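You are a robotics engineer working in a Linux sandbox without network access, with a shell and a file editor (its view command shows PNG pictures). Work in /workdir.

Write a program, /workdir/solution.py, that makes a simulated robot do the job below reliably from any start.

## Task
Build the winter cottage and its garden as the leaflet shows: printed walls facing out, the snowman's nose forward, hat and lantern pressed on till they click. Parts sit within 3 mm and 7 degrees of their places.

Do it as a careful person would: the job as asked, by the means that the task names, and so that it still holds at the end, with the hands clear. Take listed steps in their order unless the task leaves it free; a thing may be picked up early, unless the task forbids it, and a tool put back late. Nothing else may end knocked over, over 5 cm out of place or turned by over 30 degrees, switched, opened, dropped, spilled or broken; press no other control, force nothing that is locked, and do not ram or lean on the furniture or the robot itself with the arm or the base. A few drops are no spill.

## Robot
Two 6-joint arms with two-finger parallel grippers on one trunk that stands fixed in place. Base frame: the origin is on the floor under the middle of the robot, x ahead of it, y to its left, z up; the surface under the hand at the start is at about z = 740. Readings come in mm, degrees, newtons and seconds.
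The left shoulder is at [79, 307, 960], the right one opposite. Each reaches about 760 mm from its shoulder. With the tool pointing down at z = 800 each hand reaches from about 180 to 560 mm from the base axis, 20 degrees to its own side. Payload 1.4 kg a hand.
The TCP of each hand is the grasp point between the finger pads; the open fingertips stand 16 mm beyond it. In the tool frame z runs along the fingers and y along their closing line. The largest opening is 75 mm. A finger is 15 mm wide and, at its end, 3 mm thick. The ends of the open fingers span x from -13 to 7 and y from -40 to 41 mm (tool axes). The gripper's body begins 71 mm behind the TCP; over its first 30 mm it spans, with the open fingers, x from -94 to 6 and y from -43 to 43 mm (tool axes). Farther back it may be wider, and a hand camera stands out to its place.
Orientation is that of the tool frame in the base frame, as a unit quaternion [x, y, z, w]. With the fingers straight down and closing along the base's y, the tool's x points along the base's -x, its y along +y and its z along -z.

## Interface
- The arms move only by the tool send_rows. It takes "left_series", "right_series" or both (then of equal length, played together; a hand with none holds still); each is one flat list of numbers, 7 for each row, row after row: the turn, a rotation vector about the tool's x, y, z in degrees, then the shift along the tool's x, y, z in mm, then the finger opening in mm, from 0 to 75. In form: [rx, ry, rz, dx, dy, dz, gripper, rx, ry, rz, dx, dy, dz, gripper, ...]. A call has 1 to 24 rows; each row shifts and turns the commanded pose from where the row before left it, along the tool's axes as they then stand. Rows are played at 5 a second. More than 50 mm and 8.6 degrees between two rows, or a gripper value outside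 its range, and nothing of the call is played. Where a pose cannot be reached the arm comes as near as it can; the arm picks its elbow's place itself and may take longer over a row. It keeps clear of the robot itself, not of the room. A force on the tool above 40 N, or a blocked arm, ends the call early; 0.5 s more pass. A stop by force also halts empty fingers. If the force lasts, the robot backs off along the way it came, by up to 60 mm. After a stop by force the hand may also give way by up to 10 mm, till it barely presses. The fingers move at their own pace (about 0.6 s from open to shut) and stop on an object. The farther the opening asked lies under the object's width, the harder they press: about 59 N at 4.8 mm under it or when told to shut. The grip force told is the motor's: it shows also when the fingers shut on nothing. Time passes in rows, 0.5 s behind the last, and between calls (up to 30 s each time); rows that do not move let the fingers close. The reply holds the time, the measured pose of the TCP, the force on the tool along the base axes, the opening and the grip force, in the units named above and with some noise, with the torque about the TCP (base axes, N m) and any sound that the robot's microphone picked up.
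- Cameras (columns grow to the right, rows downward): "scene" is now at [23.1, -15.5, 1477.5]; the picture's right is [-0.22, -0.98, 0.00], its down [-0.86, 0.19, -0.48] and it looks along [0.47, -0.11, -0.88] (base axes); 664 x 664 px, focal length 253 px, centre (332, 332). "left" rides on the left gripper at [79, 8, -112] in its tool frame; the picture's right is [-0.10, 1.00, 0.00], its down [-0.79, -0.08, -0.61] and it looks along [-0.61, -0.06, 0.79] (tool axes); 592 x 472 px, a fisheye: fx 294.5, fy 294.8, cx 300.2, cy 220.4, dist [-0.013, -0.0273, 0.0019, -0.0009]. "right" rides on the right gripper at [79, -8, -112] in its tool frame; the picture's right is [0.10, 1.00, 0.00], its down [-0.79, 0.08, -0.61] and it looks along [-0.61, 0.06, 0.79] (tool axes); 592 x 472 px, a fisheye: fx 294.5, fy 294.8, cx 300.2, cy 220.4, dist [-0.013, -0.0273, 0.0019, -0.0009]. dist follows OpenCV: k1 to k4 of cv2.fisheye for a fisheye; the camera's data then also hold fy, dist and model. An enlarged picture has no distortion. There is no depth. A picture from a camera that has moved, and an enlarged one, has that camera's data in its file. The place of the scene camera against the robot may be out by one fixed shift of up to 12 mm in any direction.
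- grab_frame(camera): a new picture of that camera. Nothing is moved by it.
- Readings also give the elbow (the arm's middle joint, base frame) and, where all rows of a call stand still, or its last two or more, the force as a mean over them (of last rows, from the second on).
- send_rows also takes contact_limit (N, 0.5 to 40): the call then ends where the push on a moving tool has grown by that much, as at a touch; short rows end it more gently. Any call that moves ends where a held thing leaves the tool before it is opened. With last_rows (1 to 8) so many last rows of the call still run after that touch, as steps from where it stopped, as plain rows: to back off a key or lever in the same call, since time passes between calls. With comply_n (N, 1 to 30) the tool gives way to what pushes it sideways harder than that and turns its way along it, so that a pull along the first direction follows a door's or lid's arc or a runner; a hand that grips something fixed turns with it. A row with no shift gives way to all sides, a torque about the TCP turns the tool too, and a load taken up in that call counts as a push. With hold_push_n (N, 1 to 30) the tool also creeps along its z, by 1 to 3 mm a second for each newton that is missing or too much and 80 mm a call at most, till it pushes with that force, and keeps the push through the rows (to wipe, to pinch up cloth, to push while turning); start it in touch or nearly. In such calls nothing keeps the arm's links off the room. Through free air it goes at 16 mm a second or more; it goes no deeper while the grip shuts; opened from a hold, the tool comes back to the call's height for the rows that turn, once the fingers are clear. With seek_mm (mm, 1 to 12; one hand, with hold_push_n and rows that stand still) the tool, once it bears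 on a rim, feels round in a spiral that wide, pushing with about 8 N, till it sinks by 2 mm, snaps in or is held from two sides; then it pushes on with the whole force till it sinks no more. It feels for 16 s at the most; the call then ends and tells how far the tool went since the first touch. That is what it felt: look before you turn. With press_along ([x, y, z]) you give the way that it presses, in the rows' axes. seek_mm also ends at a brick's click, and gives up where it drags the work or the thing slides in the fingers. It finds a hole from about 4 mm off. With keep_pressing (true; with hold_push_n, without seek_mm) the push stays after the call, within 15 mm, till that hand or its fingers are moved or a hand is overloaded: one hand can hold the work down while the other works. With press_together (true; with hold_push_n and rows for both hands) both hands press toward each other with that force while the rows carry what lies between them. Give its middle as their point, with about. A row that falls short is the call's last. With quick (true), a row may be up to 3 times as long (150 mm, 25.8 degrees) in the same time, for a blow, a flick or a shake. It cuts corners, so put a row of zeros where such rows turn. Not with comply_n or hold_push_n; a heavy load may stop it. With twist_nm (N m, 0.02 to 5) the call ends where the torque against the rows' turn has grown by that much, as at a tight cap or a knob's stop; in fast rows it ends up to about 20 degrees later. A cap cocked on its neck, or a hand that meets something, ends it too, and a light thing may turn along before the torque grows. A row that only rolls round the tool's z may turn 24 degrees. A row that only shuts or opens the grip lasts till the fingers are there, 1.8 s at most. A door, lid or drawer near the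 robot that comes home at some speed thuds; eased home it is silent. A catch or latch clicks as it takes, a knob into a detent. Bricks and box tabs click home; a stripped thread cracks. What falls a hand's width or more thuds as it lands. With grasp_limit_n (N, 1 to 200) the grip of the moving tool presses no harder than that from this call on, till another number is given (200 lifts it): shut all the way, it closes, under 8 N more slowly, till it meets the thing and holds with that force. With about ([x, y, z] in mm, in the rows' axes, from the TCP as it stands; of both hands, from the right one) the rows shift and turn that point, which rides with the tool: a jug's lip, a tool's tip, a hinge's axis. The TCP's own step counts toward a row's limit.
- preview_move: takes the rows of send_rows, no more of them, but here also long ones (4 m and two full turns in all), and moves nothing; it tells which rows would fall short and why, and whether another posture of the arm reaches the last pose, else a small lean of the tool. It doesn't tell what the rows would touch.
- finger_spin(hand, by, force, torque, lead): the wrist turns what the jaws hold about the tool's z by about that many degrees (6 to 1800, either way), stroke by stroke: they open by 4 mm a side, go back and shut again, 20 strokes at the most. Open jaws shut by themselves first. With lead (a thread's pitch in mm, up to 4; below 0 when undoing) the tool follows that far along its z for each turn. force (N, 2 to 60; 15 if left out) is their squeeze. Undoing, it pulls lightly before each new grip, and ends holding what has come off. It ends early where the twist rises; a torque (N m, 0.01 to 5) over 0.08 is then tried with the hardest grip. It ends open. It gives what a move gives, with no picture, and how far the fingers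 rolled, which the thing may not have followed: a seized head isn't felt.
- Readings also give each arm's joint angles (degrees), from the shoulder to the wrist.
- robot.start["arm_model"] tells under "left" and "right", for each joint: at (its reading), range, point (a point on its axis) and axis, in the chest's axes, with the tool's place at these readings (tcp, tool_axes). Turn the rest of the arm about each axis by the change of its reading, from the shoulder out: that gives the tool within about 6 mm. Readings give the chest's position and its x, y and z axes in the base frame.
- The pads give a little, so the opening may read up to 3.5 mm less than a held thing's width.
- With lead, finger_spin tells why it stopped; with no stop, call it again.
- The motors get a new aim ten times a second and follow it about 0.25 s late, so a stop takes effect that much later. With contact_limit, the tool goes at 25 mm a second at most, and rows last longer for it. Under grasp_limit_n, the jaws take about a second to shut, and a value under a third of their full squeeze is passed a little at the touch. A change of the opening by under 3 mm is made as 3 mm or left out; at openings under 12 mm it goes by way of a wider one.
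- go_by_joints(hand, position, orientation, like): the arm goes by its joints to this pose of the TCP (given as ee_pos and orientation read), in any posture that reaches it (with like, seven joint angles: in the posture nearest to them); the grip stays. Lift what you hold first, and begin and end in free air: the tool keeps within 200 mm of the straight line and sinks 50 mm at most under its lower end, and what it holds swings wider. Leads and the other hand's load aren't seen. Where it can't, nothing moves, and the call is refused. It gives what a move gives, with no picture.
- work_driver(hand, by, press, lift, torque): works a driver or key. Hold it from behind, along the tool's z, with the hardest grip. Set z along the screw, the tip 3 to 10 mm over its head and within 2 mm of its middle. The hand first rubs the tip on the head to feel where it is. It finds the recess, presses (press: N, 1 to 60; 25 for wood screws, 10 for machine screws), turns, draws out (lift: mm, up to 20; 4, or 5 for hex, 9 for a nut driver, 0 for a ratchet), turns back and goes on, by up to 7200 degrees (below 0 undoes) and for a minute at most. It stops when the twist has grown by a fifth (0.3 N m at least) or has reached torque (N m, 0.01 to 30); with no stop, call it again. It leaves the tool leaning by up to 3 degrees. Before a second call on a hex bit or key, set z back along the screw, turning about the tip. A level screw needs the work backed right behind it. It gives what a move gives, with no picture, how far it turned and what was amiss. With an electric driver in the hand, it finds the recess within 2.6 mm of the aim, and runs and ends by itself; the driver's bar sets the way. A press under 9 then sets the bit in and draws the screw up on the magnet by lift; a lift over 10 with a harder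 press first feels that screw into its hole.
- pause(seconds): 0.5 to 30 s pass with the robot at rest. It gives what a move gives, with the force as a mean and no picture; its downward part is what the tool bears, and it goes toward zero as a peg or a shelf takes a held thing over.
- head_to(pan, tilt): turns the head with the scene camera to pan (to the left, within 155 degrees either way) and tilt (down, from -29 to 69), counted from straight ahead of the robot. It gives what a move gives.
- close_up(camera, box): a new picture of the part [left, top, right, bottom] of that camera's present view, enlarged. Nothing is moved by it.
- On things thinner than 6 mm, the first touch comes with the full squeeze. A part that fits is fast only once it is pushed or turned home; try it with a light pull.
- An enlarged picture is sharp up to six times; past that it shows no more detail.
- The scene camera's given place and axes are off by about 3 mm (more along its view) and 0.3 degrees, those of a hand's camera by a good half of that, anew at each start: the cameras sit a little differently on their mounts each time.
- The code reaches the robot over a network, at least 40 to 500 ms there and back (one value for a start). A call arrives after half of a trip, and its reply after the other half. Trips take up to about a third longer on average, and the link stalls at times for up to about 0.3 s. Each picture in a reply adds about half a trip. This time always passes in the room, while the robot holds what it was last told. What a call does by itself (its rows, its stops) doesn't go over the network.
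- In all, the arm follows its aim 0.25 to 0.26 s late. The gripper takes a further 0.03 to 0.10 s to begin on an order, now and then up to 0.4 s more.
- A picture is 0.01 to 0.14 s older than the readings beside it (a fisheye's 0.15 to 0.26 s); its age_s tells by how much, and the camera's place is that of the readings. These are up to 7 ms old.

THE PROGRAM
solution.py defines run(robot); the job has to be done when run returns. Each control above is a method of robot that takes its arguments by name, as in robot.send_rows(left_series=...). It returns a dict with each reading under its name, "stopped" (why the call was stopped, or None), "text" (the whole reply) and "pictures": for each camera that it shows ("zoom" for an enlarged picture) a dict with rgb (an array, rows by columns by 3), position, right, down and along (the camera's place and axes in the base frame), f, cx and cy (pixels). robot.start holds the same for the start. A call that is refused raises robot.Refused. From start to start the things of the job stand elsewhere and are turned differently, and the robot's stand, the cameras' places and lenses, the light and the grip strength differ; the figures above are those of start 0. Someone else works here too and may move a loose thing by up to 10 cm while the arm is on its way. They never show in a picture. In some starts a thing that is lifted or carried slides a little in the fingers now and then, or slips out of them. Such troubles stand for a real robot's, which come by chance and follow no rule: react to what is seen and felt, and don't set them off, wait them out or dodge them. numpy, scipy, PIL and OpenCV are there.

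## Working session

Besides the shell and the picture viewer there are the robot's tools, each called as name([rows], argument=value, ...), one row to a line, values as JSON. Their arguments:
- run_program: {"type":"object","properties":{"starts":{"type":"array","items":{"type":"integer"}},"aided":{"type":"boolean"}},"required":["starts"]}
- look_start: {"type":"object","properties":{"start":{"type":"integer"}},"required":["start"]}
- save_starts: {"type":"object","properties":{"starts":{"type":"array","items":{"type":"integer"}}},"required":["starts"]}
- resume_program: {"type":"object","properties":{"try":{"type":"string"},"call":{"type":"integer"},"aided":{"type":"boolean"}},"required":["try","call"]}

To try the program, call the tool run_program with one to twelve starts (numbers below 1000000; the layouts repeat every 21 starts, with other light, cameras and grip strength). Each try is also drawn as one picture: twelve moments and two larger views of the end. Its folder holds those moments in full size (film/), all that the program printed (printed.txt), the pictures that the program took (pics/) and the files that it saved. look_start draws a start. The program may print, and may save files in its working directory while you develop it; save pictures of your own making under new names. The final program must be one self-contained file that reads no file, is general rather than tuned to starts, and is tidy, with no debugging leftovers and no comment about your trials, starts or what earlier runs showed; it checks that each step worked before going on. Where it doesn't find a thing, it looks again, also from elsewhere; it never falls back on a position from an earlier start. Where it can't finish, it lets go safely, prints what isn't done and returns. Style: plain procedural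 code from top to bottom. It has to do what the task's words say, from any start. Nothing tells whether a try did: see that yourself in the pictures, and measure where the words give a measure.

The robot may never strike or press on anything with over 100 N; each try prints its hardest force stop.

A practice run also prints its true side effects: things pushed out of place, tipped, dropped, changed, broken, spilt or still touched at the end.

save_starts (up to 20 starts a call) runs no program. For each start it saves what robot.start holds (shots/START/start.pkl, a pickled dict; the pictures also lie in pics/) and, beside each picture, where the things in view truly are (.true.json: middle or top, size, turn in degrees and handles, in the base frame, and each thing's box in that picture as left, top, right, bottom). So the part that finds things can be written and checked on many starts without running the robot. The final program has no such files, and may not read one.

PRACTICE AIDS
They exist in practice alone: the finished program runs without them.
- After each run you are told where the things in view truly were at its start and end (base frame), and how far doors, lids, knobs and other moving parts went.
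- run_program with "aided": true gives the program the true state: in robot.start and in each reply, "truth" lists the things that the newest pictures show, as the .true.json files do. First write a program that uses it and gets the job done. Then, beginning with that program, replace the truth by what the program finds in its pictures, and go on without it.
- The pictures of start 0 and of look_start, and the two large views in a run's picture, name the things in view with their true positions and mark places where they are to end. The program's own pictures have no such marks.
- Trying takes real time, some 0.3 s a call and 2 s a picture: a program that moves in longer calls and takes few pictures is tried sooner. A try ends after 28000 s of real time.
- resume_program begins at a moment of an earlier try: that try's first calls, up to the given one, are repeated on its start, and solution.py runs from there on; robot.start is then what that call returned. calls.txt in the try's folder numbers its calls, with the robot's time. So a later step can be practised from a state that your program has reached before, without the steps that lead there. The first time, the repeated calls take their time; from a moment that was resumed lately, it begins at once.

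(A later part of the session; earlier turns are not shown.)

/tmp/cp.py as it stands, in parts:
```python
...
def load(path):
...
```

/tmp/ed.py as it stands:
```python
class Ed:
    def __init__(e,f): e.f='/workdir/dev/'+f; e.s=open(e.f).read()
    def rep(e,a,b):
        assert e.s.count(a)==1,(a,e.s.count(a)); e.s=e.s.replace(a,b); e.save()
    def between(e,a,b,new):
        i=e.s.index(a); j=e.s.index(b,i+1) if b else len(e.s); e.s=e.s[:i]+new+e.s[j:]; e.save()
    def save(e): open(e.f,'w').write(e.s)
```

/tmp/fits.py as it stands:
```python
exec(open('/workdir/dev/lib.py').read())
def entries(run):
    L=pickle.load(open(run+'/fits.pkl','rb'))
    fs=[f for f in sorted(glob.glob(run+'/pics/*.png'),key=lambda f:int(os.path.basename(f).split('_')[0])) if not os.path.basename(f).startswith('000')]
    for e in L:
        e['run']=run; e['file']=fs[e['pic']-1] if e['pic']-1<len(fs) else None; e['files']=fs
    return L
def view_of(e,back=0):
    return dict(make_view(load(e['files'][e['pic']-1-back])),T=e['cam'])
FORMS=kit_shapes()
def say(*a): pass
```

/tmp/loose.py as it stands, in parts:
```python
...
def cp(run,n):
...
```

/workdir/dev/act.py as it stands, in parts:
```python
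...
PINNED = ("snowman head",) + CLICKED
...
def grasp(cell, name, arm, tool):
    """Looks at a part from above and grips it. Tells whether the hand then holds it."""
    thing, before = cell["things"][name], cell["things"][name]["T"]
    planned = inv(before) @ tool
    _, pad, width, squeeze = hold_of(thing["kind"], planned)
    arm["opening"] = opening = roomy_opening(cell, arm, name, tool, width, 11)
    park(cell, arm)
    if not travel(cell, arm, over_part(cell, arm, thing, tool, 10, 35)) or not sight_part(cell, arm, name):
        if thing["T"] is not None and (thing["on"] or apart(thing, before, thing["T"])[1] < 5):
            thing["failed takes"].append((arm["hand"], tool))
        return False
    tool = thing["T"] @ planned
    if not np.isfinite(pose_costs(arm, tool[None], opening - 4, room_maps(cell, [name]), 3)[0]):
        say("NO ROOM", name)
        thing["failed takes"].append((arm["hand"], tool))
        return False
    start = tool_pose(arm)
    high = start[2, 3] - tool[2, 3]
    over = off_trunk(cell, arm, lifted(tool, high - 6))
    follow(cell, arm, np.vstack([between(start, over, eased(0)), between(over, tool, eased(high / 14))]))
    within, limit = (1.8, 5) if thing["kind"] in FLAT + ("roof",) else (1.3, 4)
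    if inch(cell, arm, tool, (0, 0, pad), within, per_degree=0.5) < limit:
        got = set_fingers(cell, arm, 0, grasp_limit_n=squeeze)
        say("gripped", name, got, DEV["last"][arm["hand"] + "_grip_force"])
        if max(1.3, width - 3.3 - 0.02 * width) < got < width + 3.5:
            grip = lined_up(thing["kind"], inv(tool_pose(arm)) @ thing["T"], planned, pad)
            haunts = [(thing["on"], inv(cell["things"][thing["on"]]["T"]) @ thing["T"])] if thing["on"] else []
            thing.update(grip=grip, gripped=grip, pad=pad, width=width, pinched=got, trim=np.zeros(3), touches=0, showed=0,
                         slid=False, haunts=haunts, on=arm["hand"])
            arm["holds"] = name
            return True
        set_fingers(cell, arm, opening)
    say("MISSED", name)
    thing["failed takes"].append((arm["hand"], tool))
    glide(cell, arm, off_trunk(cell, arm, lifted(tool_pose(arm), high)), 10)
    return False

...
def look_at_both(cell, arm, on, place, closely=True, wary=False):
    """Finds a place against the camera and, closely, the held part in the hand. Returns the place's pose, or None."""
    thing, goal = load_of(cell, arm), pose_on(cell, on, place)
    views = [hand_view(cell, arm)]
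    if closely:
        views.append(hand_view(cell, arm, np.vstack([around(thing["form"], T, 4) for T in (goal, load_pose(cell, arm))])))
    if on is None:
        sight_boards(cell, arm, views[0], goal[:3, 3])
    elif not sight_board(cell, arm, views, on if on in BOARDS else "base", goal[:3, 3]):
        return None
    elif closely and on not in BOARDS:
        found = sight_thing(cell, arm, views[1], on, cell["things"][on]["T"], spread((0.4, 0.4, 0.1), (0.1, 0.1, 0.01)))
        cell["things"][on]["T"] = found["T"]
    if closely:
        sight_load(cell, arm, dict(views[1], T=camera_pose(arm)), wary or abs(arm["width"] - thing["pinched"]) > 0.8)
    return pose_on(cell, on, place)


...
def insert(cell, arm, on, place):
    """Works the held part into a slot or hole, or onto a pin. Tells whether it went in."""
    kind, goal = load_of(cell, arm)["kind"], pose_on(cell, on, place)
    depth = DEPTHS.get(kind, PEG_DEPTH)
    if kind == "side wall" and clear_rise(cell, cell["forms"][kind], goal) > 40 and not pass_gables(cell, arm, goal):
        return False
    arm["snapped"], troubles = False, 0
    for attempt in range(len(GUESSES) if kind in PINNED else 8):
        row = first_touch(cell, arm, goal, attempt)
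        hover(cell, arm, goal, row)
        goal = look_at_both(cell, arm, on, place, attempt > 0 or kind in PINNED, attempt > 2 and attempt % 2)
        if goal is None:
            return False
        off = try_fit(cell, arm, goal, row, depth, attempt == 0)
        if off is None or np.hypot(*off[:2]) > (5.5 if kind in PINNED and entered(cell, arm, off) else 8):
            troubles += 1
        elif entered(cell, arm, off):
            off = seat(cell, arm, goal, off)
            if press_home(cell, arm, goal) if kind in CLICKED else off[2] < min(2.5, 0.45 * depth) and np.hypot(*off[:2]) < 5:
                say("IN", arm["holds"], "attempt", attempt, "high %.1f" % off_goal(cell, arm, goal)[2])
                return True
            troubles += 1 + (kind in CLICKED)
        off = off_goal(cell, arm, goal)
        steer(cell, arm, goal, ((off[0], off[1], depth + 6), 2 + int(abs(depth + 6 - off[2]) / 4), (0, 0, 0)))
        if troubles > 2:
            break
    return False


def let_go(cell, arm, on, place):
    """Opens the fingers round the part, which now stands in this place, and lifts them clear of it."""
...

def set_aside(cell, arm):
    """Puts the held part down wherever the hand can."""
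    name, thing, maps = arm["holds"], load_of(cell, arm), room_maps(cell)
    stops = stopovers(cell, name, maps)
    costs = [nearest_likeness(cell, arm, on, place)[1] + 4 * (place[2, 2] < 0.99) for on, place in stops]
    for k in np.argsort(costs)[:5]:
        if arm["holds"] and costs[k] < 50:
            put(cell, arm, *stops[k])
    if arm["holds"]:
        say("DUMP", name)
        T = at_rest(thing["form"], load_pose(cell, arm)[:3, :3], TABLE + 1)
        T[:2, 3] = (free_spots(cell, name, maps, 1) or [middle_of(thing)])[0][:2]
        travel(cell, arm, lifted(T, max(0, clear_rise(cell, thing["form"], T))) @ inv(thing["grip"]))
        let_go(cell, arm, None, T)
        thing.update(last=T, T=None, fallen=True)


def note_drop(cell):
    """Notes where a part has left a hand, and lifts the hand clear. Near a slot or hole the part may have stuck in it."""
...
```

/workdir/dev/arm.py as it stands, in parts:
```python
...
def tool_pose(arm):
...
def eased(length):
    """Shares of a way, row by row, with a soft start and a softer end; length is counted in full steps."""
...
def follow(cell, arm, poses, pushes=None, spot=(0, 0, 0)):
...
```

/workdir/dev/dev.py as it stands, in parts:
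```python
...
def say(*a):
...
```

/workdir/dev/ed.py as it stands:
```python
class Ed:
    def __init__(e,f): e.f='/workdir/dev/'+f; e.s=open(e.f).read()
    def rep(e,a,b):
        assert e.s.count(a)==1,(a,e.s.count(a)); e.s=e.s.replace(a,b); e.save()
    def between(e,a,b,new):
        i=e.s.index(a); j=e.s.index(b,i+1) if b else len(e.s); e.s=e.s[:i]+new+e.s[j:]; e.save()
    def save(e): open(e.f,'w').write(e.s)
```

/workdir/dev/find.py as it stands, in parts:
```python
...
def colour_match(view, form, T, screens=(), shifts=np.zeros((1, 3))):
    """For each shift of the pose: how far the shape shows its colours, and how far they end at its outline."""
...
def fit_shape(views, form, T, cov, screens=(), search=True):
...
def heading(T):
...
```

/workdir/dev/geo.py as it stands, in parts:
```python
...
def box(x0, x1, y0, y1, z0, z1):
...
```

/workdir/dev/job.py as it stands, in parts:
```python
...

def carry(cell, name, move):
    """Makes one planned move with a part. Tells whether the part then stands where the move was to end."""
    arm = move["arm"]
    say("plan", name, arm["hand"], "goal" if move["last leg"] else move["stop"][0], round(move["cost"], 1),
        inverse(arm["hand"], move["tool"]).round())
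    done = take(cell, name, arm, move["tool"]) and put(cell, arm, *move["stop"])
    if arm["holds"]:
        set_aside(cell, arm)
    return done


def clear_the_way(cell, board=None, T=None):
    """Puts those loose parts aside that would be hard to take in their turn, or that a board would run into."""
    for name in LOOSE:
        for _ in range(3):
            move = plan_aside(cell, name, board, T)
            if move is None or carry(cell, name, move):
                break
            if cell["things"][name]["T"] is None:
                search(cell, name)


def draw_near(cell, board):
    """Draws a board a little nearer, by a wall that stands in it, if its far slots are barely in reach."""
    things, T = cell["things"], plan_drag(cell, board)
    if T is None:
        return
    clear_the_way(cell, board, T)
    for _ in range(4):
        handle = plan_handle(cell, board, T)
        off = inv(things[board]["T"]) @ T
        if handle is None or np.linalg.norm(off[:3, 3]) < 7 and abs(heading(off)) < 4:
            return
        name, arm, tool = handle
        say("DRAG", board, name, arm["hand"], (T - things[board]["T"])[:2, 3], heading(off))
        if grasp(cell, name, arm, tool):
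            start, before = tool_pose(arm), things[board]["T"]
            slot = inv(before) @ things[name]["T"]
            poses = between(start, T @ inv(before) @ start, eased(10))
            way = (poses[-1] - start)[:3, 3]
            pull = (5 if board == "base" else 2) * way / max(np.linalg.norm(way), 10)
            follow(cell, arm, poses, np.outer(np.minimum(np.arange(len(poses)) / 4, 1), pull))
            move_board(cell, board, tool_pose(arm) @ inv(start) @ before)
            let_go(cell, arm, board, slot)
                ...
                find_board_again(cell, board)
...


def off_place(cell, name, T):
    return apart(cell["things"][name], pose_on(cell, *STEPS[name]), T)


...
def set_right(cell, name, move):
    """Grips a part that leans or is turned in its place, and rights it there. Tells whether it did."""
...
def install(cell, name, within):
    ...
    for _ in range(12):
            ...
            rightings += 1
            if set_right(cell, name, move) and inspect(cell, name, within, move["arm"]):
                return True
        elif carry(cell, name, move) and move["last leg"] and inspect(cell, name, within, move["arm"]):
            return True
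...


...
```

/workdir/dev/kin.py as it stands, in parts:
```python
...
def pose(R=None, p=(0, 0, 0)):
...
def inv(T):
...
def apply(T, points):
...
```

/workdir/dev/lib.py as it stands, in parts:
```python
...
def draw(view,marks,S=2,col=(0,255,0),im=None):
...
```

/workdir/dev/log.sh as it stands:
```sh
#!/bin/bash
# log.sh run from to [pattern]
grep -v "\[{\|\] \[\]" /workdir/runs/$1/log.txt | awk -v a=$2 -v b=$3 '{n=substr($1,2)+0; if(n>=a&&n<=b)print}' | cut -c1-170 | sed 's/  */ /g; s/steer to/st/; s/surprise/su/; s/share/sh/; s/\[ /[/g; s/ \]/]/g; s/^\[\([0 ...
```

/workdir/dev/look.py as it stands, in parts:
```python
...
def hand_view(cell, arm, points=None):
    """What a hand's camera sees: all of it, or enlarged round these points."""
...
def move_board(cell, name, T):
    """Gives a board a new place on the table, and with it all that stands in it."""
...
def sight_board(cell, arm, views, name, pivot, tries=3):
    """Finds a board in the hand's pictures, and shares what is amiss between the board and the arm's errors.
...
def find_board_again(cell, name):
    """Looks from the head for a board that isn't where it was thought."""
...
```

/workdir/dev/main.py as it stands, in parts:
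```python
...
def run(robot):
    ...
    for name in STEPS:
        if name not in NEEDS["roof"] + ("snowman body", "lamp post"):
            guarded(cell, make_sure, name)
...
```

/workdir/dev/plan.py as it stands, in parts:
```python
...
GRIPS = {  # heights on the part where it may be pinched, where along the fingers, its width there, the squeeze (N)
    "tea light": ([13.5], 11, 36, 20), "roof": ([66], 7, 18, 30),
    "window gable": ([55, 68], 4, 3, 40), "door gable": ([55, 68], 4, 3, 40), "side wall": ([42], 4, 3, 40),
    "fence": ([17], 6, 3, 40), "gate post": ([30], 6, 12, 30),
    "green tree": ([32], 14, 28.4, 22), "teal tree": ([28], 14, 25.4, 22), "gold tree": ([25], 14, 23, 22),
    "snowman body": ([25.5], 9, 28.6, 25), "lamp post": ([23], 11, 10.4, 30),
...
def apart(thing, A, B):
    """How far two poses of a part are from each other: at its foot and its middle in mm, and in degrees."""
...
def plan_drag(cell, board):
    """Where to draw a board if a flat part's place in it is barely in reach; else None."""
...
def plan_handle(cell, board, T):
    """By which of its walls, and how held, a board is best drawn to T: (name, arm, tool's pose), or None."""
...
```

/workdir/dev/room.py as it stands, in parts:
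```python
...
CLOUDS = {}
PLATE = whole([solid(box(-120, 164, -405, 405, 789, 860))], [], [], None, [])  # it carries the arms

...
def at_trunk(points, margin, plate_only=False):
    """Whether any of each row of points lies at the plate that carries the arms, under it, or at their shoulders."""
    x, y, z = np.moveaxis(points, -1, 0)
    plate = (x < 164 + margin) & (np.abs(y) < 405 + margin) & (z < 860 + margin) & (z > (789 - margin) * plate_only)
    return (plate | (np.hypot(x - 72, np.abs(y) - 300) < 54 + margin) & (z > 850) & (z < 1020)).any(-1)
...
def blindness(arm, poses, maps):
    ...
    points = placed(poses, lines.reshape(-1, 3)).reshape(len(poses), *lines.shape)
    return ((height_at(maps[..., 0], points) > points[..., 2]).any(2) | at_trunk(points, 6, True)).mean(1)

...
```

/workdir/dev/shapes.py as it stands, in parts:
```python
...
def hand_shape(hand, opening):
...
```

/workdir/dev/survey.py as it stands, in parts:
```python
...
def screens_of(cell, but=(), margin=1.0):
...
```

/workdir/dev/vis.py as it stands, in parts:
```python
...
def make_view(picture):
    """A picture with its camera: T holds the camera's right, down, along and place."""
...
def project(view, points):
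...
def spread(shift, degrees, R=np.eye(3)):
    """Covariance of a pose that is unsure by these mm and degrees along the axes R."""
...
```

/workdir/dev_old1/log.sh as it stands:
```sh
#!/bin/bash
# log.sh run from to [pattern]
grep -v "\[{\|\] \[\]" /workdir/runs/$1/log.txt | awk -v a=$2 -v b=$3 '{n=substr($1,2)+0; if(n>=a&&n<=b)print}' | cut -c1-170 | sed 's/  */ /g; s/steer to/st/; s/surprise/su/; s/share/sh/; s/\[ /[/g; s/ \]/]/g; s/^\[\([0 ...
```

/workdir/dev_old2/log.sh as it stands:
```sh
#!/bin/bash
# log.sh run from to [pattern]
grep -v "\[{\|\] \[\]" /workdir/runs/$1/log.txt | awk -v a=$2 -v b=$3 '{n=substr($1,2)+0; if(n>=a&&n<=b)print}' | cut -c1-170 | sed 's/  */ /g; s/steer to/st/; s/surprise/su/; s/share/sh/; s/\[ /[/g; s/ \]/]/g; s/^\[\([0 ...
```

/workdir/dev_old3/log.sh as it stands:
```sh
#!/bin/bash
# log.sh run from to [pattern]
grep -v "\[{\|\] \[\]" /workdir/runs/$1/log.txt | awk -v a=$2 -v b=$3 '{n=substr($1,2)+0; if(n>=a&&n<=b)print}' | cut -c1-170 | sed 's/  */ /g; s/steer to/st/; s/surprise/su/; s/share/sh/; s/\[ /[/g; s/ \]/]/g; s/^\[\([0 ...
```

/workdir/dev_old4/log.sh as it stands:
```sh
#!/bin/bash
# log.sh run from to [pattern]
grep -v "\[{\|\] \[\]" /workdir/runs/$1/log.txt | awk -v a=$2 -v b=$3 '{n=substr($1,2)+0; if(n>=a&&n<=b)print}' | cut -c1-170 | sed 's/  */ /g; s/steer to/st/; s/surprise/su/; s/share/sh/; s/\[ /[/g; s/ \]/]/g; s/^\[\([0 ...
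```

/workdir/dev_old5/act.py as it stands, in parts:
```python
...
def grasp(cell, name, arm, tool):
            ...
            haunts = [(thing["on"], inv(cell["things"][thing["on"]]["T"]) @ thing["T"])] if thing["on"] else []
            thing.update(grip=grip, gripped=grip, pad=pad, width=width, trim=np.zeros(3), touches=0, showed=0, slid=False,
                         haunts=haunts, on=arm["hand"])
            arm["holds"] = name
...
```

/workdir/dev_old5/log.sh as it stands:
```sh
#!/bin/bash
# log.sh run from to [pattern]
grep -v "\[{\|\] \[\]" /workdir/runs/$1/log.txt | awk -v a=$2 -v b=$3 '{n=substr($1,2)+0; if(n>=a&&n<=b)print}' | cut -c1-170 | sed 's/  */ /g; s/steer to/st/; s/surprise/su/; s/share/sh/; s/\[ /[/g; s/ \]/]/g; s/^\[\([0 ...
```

```bash
cd /workdir/dev; python3 - <<'E'
import re,glob,collections,numpy as np
R=collections.defaultdict(list)
for f in sorted(glob.glob('/workdir/runs/029*/log.txt')):
    cur=None
    for l in open(f):
        m=re.match(r'\[(\d+) .*\] gripped (.*) ([\d.]+) [\d.]+$',l)
        if m: cur=[m[2].rstrip(' 1234'),float(m[3]),[],f[-17:-8],m[1]]; R[cur[0]].append(cur)
        elif 'steer to' in l and cur: cur[2].append(float(l.split()[-1]))
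for k,v in R.items():
    d=[(round(c[2][0]-c[1],1),round(max(c[2],key=lambda w:abs(w-c[2][0]))-c[2][0],1)) for c in v if c[2]]
    print(k,'first:',sorted(x[0] for x in d)[::max(1,len(d)//10)],'| later:',[x[1] for x in d if abs(x[1])>0.25])
E
./log.sh 029_start36 334 362 "st |dip|touch|held" | cut -c1-140
```

```text
tea light first: [0.0, 0.0, 0.0, 0.0, 0.0, 0.0, 0.0, 0.0, 0.0, 0.0, 0.0, 0.0] | later: []
roof first: [-0.2, 0.0, 0.0, 0.0, 0.0, 0.0, 0.0, 0.0, 0.0, 0.0, 0.0, 0.0, 0.0] | later: []
side wall first: [0.0, 0.0, 0.0, 0.0, 0.0, 0.0, 0.0, 0.0, 0.0, 0.0, 0.1, 0.2, 0.2] | later: []
door gable first: [0.0, 0.0, 0.0, 0.0, 0.0, 0.0, 0.0, 0.0, 0.0, 0.0, 0.1] | later: []
window gable first: [0.0, 0.0, 0.0, 0.0, 0.0, 0.0, 0.0, 0.0, 0.0, 0.2] | later: []
green tree first: [-0.4, -0.4, -0.4, -0.3, 0.0, 0.0, 0.0, 0.0, 0.0, 0.0, 0.0, 0.0, 0.0, 0.0, 0.0] | later: [0.4, -1.6]
teal tree first: [-0.3, -0.2, -0.2, 0.0, 0.0, 0.0, 0.0, 0.0, 0.0, 0.0, 0.0, 0.0] | later: [-0.3, -0.4, -20.2]
gold tree first: [-0.4, -0.4, -0.3, -0.3, -0.1, -0.1, 0.0, 0.0, 0.0, 0.0, 0.0, 0.0, 0.0, 0.0] | later: []
snowman body first: [0.0, 0.0, 0.0, 0.0, 0.0, 0.0, 0.0, 0.0, 0.0, 0.0, 0.0, 0.0] | later: []
lamp post first: [-0.2, 0.0, 0.0, 0.0, 0.0, 0.0, 0.0, 0.0, 0.0, 0.0, 0.0, 0.0, 0.0] | later: []
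lantern first: [-0.1, 0.0, 0.0, 0.0, 0.0, 0.0, 0.0, 0.0, 0.0, 0.0, 0.0, 0.0, 0.0, 0.0, 0.0, 0.0] | later: []
snowman head first: [0.0, 0.0, 0.0, 0.0, 0.0, 0.0, 0.0, 0.0, 0.0, 0.0, 0.0, 0.0, 0.0] | later: [-0.3]
hat first: [-0.4, 0.0, 0.0, 0.0, 0.0, 0.0, 0.0, 0.0, 0.0, 0.0, 0.0] | later: [0.4]
gate post first: [-0.3, -0.2, 0.0, 0.0, 0.0, 0.0, 0.0, 0.0, 0.0, 0.0, 0.0, 0.0] | later: []
fence first: [-0.3, 0.0, 0.0, 0.0, 0.0, 0.0, 0.0, 0.0, 0.0, 0.0] | later: []
339 fit held green tree sh 0.48 n 173 col 0.00 su 1.1 d [-0.9 -0.2 -0.5] [-0. -0.1 -0.]
339 fit held green tree sh 0.63 n 163 col 0.00 su 0.9 d [-3. -0.1 0.2] [-0.3 -3.5 -0.]
348 dip to [0. 0. 10. 0. 0.] off [-0.5 -1.1 8.3]
349 st [-0.5 -1.1 4.] off [0.4 -1.4 7.9] [1.0, 2.7, 1.9] 26.7
349 touch -1.7 trim [0.4 -0.1 -1.7]
350 st [-0.8 -1.4 16.] off [-0.8 -1.9 15.7] [9.0, 8.5, -1.6] 26.7
353 fit held green tree sh 0.54 n 171 col 0.00 su 1.6 d [-1.1 -0.2 -0.9] [0. -0.8 0.1]
353 fit held green tree sh 0.59 n 170 col 0.00 su 0.6 d [-2.1 -0.2 -0.4] [-0. -1.8 0.2]
355 dip to [0. -2. 10.9 0. -5.] off [0.4 -3.1 7.3]
355 touch -2.5 trim [0.8 -0.2 -3.1]
356 st [0. 0. 4.] off [1.9 2. 7.4] [-12.0, -10.3, 3.9] 26.7
357 st [0.9 1. -2.] off [8.6 3.5 1.6] [5.6, 3.4, 5.4] 26.7
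358 st [0 0 -2 0 0] off [8.7 2.7 2.6] [9.2, 6.6, 2.9] 26.7
```

```bash
cd /workdir/dev; python3 - <<'E'
import sys; sys.path.insert(0,'/workdir/dev')
from ed import Ed
e=Ed('act.py')
e.rep('''        if max(1.3, width - 3.3 - 0.02 * width) < got < width + 3.5:''','''        if max(1.3, 0.98 * width - 3.3 - len(thing["failed takes"])) < got < width + 3.5:''')
e.rep('''width=width, pinched=got, trim=np.zeros(3), touches=0, showed=0,
                         slid=False, haunts=haunts, on=arm["hand"])''','''width=width, trim=np.zeros(3), touches=0, showed=0, slid=False,
                         haunts=haunts, on=arm["hand"])''')
e.rep(''', wary or abs(arm["width"] - thing["pinched"]) > 0.8)''',''', wary)''')
e.rep('''attempt > 0 or kind in PINNED, attempt > 2 and attempt % 2)''','''attempt > 0 or kind in PINNED, attempt > 2 and attempt % 2 or troubles)''')

e=Ed('job.py')
e.rep('''def carry(cell, name, move):''','''def handling(work, cell, *details):
    """Does a piece of work with a part in hand. If the part is dropped, that is noted and the result is False."""
    try:
        return work(cell, *details)
    except Dropped:
        note_drop(cell)
        return False


def carry(cell, name, move):''')
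e.rep('''move is None or carry(cell, name, move):''','''move is None or handling(carry, cell, name, move):''')
e.between('def draw_near','def off_place','''def drag(cell, board, T, name, arm, tool):
    """Grips a wall that stands in a board, and draws the board to T by it."""
    things = cell["things"]
    say("DRAG", board, name, arm["hand"], (T - things[board]["T"])[:2, 3], heading(inv(things[board]["T"]) @ T))
    if grasp(cell, name, arm, tool):
        start, before = tool_pose(arm), things[board]["T"]
        slot = inv(before) @ things[name]["T"]
        poses = between(start, T @ inv(before) @ start, eased(10))
        way = (poses[-1] - start)[:3, 3]
        pull = (5 if board == "base" else 2) * way / max(np.linalg.norm(way), 10)
        follow(cell, arm, poses, np.outer(np.minimum(np.arange(len(poses)) / 4, 1), pull))
        move_board(cell, board, tool_pose(arm) @ inv(start) @ before)
        let_go(cell, arm, board, slot)
        if not sight_board(cell, arm, [hand_view(cell, arm)], board, things[board]["T"][:3, 3]):
            find_board_again(cell, board)
        say("dragged", (things[board]["T"] - T)[:2, 3], heading(inv(T) @ things[board]["T"]))


def draw_near(cell, board):
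    """Draws a board a little nearer if its far slots are barely in reach."""
    T = plan_drag(cell, board)
    if T is None:
        return
    clear_the_way(cell, board, T)
    for _ in range(4):
        handle, off = plan_handle(cell, board, T), inv(cell["things"][board]["T"]) @ T
        if handle is None or np.linalg.norm(off[:3, 3]) < 7 and abs(heading(off)) < 4:
            return
        handling(drag, cell, board, T, *handle)


''')
e.rep('''if set_right(cell, name, move) and''','''if handling(set_right, cell, name, move) and''')
e.rep('''elif carry(cell, name, move) and''','''elif handling(carry, cell, name, move) and''')
e.rep('''                set_aside(cell, arm)


def run''','''                handling(set_aside, cell, arm)


def run''')
e.rep('''NEEDS["roof"] + ("snowman body", "lamp post"):''','''NEEDS["roof"]:''')
E
./log.sh 029_start39 0 60 "survey|head|front"; ./log.sh 029_start39 556 668 "plan|head|search|LOST|STOP|MISS|other|BAD|TEXT|grip|IN|nose|HID" | cut -c1-130 | head -48
```

```text
12 survey roof 0.89 None [266. 127. 740.]
12 survey green tree 0.67 None [291. -222. 740.]
12 survey teal tree 0.79 None [276. -302. 740.]
12 survey snowman body 0.68 None [452. -445. 740.]
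12 survey tea light 0.6 None [312. 225. 740.]
12 survey gold tree 0.77 None [583. -317. 740.]
12 survey snowman head 0.65 None [242. -382. 740.]
12 survey lamp post 0.63 None [584. -427. 740.]
12 survey lantern 0.49 None [237. -75. 747.]
12 survey hat 0.7 None [286. 13. 740.]
43 front 205.0 band [-484. 355.] [array([13., 9., 0.]), array([11., 8., 4.])]
47 fit snowman head sh 0.55 n 111 col 0.56 su 0.9 d [0.8 0.7 -0.2] [0. -0. 2.]
47 vs snowman head true-mine [-2. 2.4 0.7] tilt 0/0 yaw -77/-76 foot,top [0.2 0.2]
556 CHECKPOINT snowman head cpu 61 MB 226
556 plan snowman head right goal 3.3 [-29. 6. 158. 3. 74. -51.]
560 fit snowman head sh 0.40 n 127 col 0.28 su 0.5 d [-0.4 0. -0.1] [0. 0. 1.8]
560 vs snowman head true-mine [-4.2 6.2 0.8] tilt 0/0 yaw -77/-74 foot,top [0.3 0.3]
560 nose 0.09 median 0.08 turn 96
560 other snowman head 0.34 against 0.17 [277. 282. 134.]
569 search snowman head None 0.37 [242.11 -381.99 739.99] None
572 fit snowman head sh 0.55 n 111 col 0.65 su 0.7 d [-0.7 -0.2 -0.] [0. 0. 1.6]
572 vs snowman head true-mine [-2.3 1.6 0.6] tilt 0/0 yaw -77/-77 foot,top [0.1 0.]
572 nose 0.57 median 0.13 turn 0
572 plan snowman head right goal 3.3 [-29. 6. 158. 3. 74. -50.]
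575 fit snowman head sh 0.40 n 127 col 0.28 su 1.3 d [0.8 -1.2 0.2] [-0. -0.1 -4.]
575 vs snowman head true-mine [-7.7 7.4 0.3] tilt 0/0 yaw -77/-81 foot,top [-0.2 -0.2]
575 nose 0.18 median 0.08 turn 87
575 other snowman head 0.25 against 0.17 [341. 346. 160.]
584 search snowman head None 0.11 [281.3 6.19 740.] None
586 search snowman head [239.28 -382.78 740.] 0.36 [429.87 -542.65 756.98] None
590 fit snowman head sh 0.34 n 66 col 0.22 su 1.7 d [-2. -0.6 0.1] [-0. 0.1 1.8]
590 vs snowman head true-mine [-184.6 171.7 0.4] tilt 0/180 yaw -77/-116 foot,top [-0.1 -0.1]
590 other snowman head 0.22 against 0.12 [258. 262. 180.]
593 search snowman head [215. -414.49 740.] 0.13 [271.83 -224.37 740.] None
597 search snowman head [215. -244.49 740.] 0.28 [241.78 -398.23 739.96] None
602 fit snowman head sh 0.24 n 114 col 0.36 su 0.3 d [-0.1 0.3 -0.] [0. 0. -0.4]
602 vs snowman head true-mine [-6.4 10.5 0.6] tilt 0/0 yaw -77/20 foot,top [0.1 0.1]
602 nose 0.50 median 0.14 turn 234
602 fit snowman head sh 0.38 n 119 col 0.41 su 1.8 d [0.3 1.3 -0.1] [-0. 0. 7.1]
602 vs snowman head true-mine [-2.7 5.5 0.7] tilt 0/0 yaw -77/-99 foot,top [0.2 0.2]
602 other snowman head 0.17 against 0.24 [39. 40. 59.]
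602 plan snowman head right goal 6.6 [-26. 28. 130. 32. 90. 3.]
605 fit snowman head sh 0.42 n 111 col 0.44 su 0.5 d [0.4 -0.3 0.] [0. -0. 0.7]
605 vs snowman head true-mine [-3.1 4.3 0.6] tilt 0/0 yaw -77/-98 foot,top [0.1 0.1]
605 nose 0.70 median 0.13 turn 0
605 other snowman head 0.26 against 0.27 [382. 385. 180.]
608 gripped snowman head 20.4 22.0
613 fit held snowman head sh 0.46 n 99 col 0.00 su 2.4 d [-1.1 0.9 -0.5] [-0.6 0. 18.]
613 vs snowman head true-mine [-2.3 0.3 -0.4] tilt 1/1 yaw -73/-76 foot,top [0.2 0.]
613 fit held snowman head sh 0.73 n 101 col 0.00 su 2.5 d [-0.3 0.8 -4.9] [-2.1 0.6 20.2]
613 vs snowman head true-mine [-3.1 0.5 4.] tilt 1/2 yaw -73/-74 foot,top [4.8 4.3]
616 fit held snowman head sh 0.48 n 99 col 0.00 su 2.4 d [-0.7 1.2 -0.6] [-1. -0.7 18.1]
616 vs snowman head true-mine [-2. 0.7 1.6] tilt 2/2 yaw -93/-96 foot,top [1.2 1.8]
616 fit held snowman head sh 0.81 n 101 col 0.00 su 2.6 d [-0. 1.4 -4.7] [1.2 -0. 21.5]
616 vs snowman head true-mine [-2.6 0.7 5.6] tilt 2/4 yaw -93/-92 foot,top [5.5 5.7]
627 fit held snowman head sh 0.66 n 99 col 0.00 su 3.3 d [-0.9 1.8 -1.3] [-0.3 0.3 20.7]
627 vs snowman head true-mine [-1.5 0.8 1.8] tilt 3/2 yaw -95/-95 foot,top [0.5 2.]
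627 fit held snowman head sh 0.75 n 101 col 0.00 su 2.5 d [0.1 0.7 -4.9] [-3.3 0.6 19.7]
627 vs snowman head true-mine [-2.5 2. 5.5] tilt 3/5 yaw -95/-96 foot,top [4.4 5.4]
636 IN snowman head attempt 1 high 0.6
641 nose 0.27 median 0.04 turn 228Traceback (most recent call last):
  File "<stdin>", line 57, in <module>
  File "/workdir/dev/ed.py", line 4, in rep
    assert e.s.count(a)==1,(a,e.s.count(a)); e.s=e.s.replace(a,b); e.save()
           ^^^^^^^^^^^^^^^
AssertionError: ('                set_aside(cell, arm)\n\n\ndef run', 0)
```

```bash
cd /workdir/dev; grep -n "def guarded\|def run\|def prepare\|def do_step" job.py main.py; python3 - <<'E'
exec(open('/tmp/loose.py').read())
L=entries('/workdir/runs/029_start39')
e=[e for e in L if e['n']==560 and e['tag']=='snowman head'][0]
v=view_of(e,1)
pl=np.array([(x,y,z) for x,y,z in [(164,y,860) for y in range(-405,-200,3)]+[(x,-405,860) for x in range(0,164,3)]+[(164,y,789) for y in range(-405,-200,3)]+[(x,-405,789) for x in range(0,164,3)]],float)
im=draw(v,pl,1); im=draw(v,apply(e['T'],FORMS['snowman head']['skin'][::9,:3]),1,(0,0,255),im)
cv2.imwrite('/tmp/a1.png',im); print(e['cam'][:3,3])
E
python3 sheet.py 2 600 /tmp/a1.png ../runs/029_start39/fit_0560_snowman_head.jpg
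```

```text
job.py:161:def prepare(robot):
main.py:3:def do_step(cell, name):
main.py:14:def guarded(cell, work, name):
main.py:27:def run(robot):
[ 135.97 -436.01  874.69]
```

View /workdir/pics/a.png

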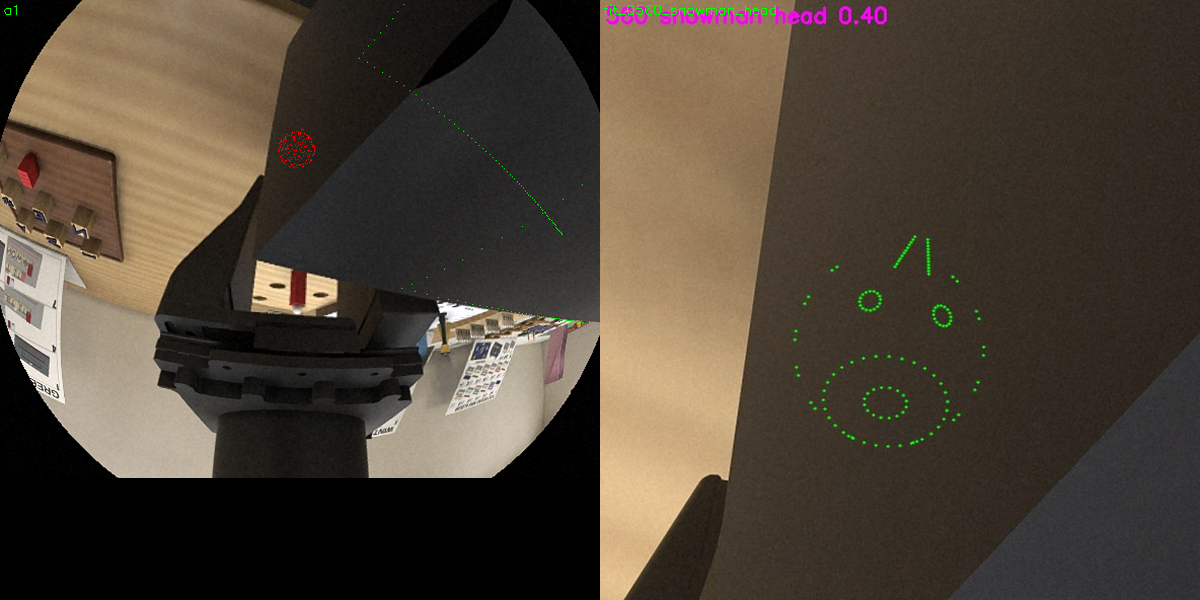

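```bash
cd /workdir/dev; python3 - <<'E'
exec(open('/tmp/loose.py').read())
from scipy.optimize import least_squares
L=entries('/workdir/runs/029_start39')
e=[e for e in L if e['n']==560 and e['tag']=='snowman head'][0]
v=view_of(e,1)
cell=cp(e['run'],560)
s=600/592
def hit(v,uv,z,x0): return least_squares(lambda p: project(v,np.array([[p[0],p[1],z]]))[0]-uv,x0).x
for z in (830,840,850,860):
    print(z,[hit(v,np.array(uv)/s,z,[150,-410]).round() for uv in ((257,258),(420,88),(590,321))])
sc=make_view(load(sorted(glob.glob(e['run']+'/pics/*_scene.png'))[1])); 
im=draw(sc,np.array([(164,y,860) for y in range(-405,406,5)]+[(x,y,860) for x in range(0,164,5) for y in (-405,405)],float),2)
cv2.imwrite('/tmp/a1.png',im[700:1200]); print(cell['level'].round(3), cell['arms']['right']['errors'][:3], cell['arms']['right']['errors'][18:24])
E
cp /tmp/a1.png ../pics/a.png
```

```text
830 [array([ 226., -407.]), array([ 149., -408.]), array([212., 386.])]
840 [array([ 206., -413.]), array([ 146., -414.]), array([195., 202.])]
850 [array([ 186., -420.]), array([ 143., -420.]), array([178.,  18.])]
860 [array([ 166., -426.]), array([ 140., -427.]), array([ 161., -166.])]
[[ 1.   -0.    0.    1.11]
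 [-0.    1.    0.   -2.63]
 [-0.   -0.    1.   -4.38]
 [ 0.    0.    0.    1.  ]] [13.3   9.15  8.17] [0.97 0.83 0.15 0.44 2.45 2.31]
```

View /workdir/pics/a.png

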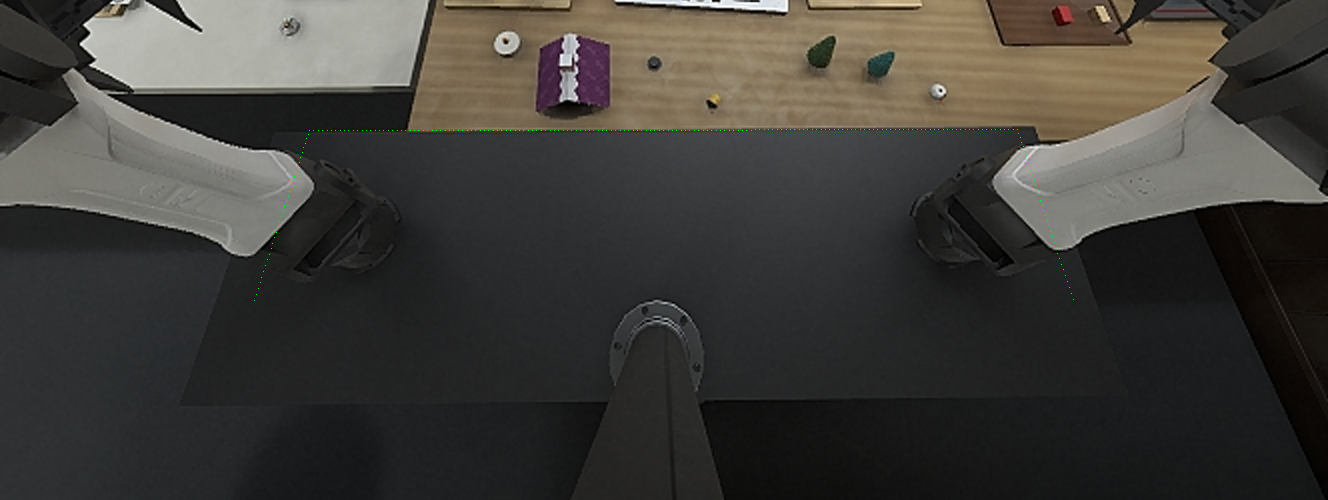

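```bash
cd /workdir/dev; python3 - <<'E'
import sys; sys.path.insert(0,'/workdir/dev')
from ed import Ed
e=Ed('main.py')
e.rep('''                set_aside(cell, arm)
''','''                handling(set_aside, cell, arm)
''')
e.rep('''NEEDS["roof"] + ("snowman body", "lamp post"):''','''NEEDS["roof"]:''')
e=Ed('room.py')
e.rep("box(-120, 164, -405, 405, 789, 860)","box(-120, 164, -432, 432, 789, 860)")
e.rep("(np.abs(y) < 405 + margin)","(np.abs(y) < 432 + margin)")
e.rep("at_trunk(points, 6, True)).mean(1)","at_trunk(points, 10, True)).mean(1)")
e=Ed('act.py')
e.rep('''        if thing["T"] is not None and (thing["on"] or apart(thing, before, thing["T"])[1] < 5):''','''        if thing["T"] is None or thing["on"] or apart(thing, before, thing["T"])[1] < 5:''')
E
cat > /tmp/t2.py <<'E'
exec(open('/tmp/loose.py').read())
# share of good seated fits against fits on a wrong place
import collections
R=collections.defaultdict(list)
rng=np.random.default_rng(1)
for run in sorted(glob.glob('/workdir/runs/029_*')):
    checks={int(m[1]):m[2] for l in open(run+'/log.txt') for m in [re.match(r'\[(\d+) \d+s\] check (.*) shift ([\d.]+)',l)] if m and float(m[3])<2.1}
    for e in entries(run):
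        if checks.get(e['n'])==e['tag'] and 'zoom' in e['file']:
            cell=cp(run,e['n']); name=e['tag']; form=cell['things'][name]['form']; v=view_of(e)
            hand='left' if '_left' in e['files'][e['pic']-2] else 'right'
            v['wood']=cell['arms'][hand]['wood']
            scr=screens_of(cell,[name])+[(hand_shape(hand,min(75,GRIPS[cell['things'][name]['kind']][2]+12)),e['screens'][0][0],1.5)]
            f=fit_shape([v],form,e['T'],spread(0.7,1),scr)
            a=rng.uniform(0,6.3); B=pose(None,np.array([np.cos(a),np.sin(a),0])*8)@e['T']
            g=fit_shape([v],form,B,spread((0.5,0.5,1.5),1),scr)
            R[name.rstrip(' 1234')].append((f['share'],colour_match(v,form,f['T'],scr)[0],g['share'],colour_match(v,form,g['T'],scr)[0]))
for k,r in R.items():
    r=np.array(r); print('%-13s'%k,len(r),'good sh',np.percentile(r[:,0],(0,10,50)).round(2),'col',np.percentile(r[:,1],(0,10,50)).round(2),'| off sh',np.percentile(r[:,2],(50,90,100)).round(2),'col',np.percentile(r[:,3],(50,90,100)).round(2))
E
python3 /tmp/t2.py
```

```text
tea light     12 good sh [0.62 0.63 0.7 ] col [0.15 0.17 0.61] | off sh [0.2  0.31 0.39] col [0.37 0.45 0.48]
door gable    23 good sh [0.48 0.78 0.85] col [0. 0. 0.] | off sh [0.47 0.67 0.72] col [0.   0.42 0.52]
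window gable  21 good sh [0.45 0.83 0.91] col [0. 0. 0.] | off sh [0.39 0.66 0.77] col [0.   0.   0.16]
side wall     23 good sh [0.85 0.88 0.94] col [0. 0. 0.] | off sh [0.44 0.67 0.89] col [0. 0. 0.]
roof          20 good sh [0.75 0.8  0.84] col [0.63 0.66 0.84] | off sh [0.43 0.53 0.61] col [0.75 0.83 0.85]
green tree    22 good sh [0.59 0.61 0.69] col [0.22 0.72 0.79] | off sh [0.37 0.65 0.77] col [0.64 0.85 0.88]
teal tree     22 good sh [0.59 0.61 0.7 ] col [0.69 0.77 0.83] | off sh [0.31 0.55 0.67] col [0.62 0.85 0.88]
gold tree     23 good sh [0.31 0.58 0.63] col [0.13 0.3  0.61] | off sh [0.36 0.5  0.62] col [0.36 0.51 0.65]
snowman body  12 good sh [0.63 0.63 0.67] col [0.14 0.17 0.25] | off sh [0.33 0.43 0.45] col [0.22 0.39 0.49]
lamp post     10 good sh [0.59 0.64 0.73] col [0.58 0.61 0.67] | off sh [0.33 0.55 0.62] col [0.43 0.63 0.64]
lantern       20 good sh [0.83 0.85 0.94] col [0.45 0.6  0.74] | off sh [0.42 0.68 0.85] col [0.43 0.63 0.68]
snowman head  21 good sh [0.67 0.72 0.86] col [0.02 0.09 0.21] | off sh [0.26 0.33 0.37] col [0.16 0.28 0.31]
hat           22 good sh [0.38 0.73 0.81] col [0.15 0.49 0.61] | off sh [0.33 0.45 0.57] col [0.42 0.46 0.74]
gate post     48 good sh [0.69 0.74 0.83] col [0.53 0.59 0.64] | off sh [0.39 0.54 0.66] col [0.37 0.58 0.75]
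fence         96 good sh [0.45 0.58 0.67] col [0.   0.1  0.29] | off sh [0.26 0.43 0.72] col [0.27 0.58 0.68]
```

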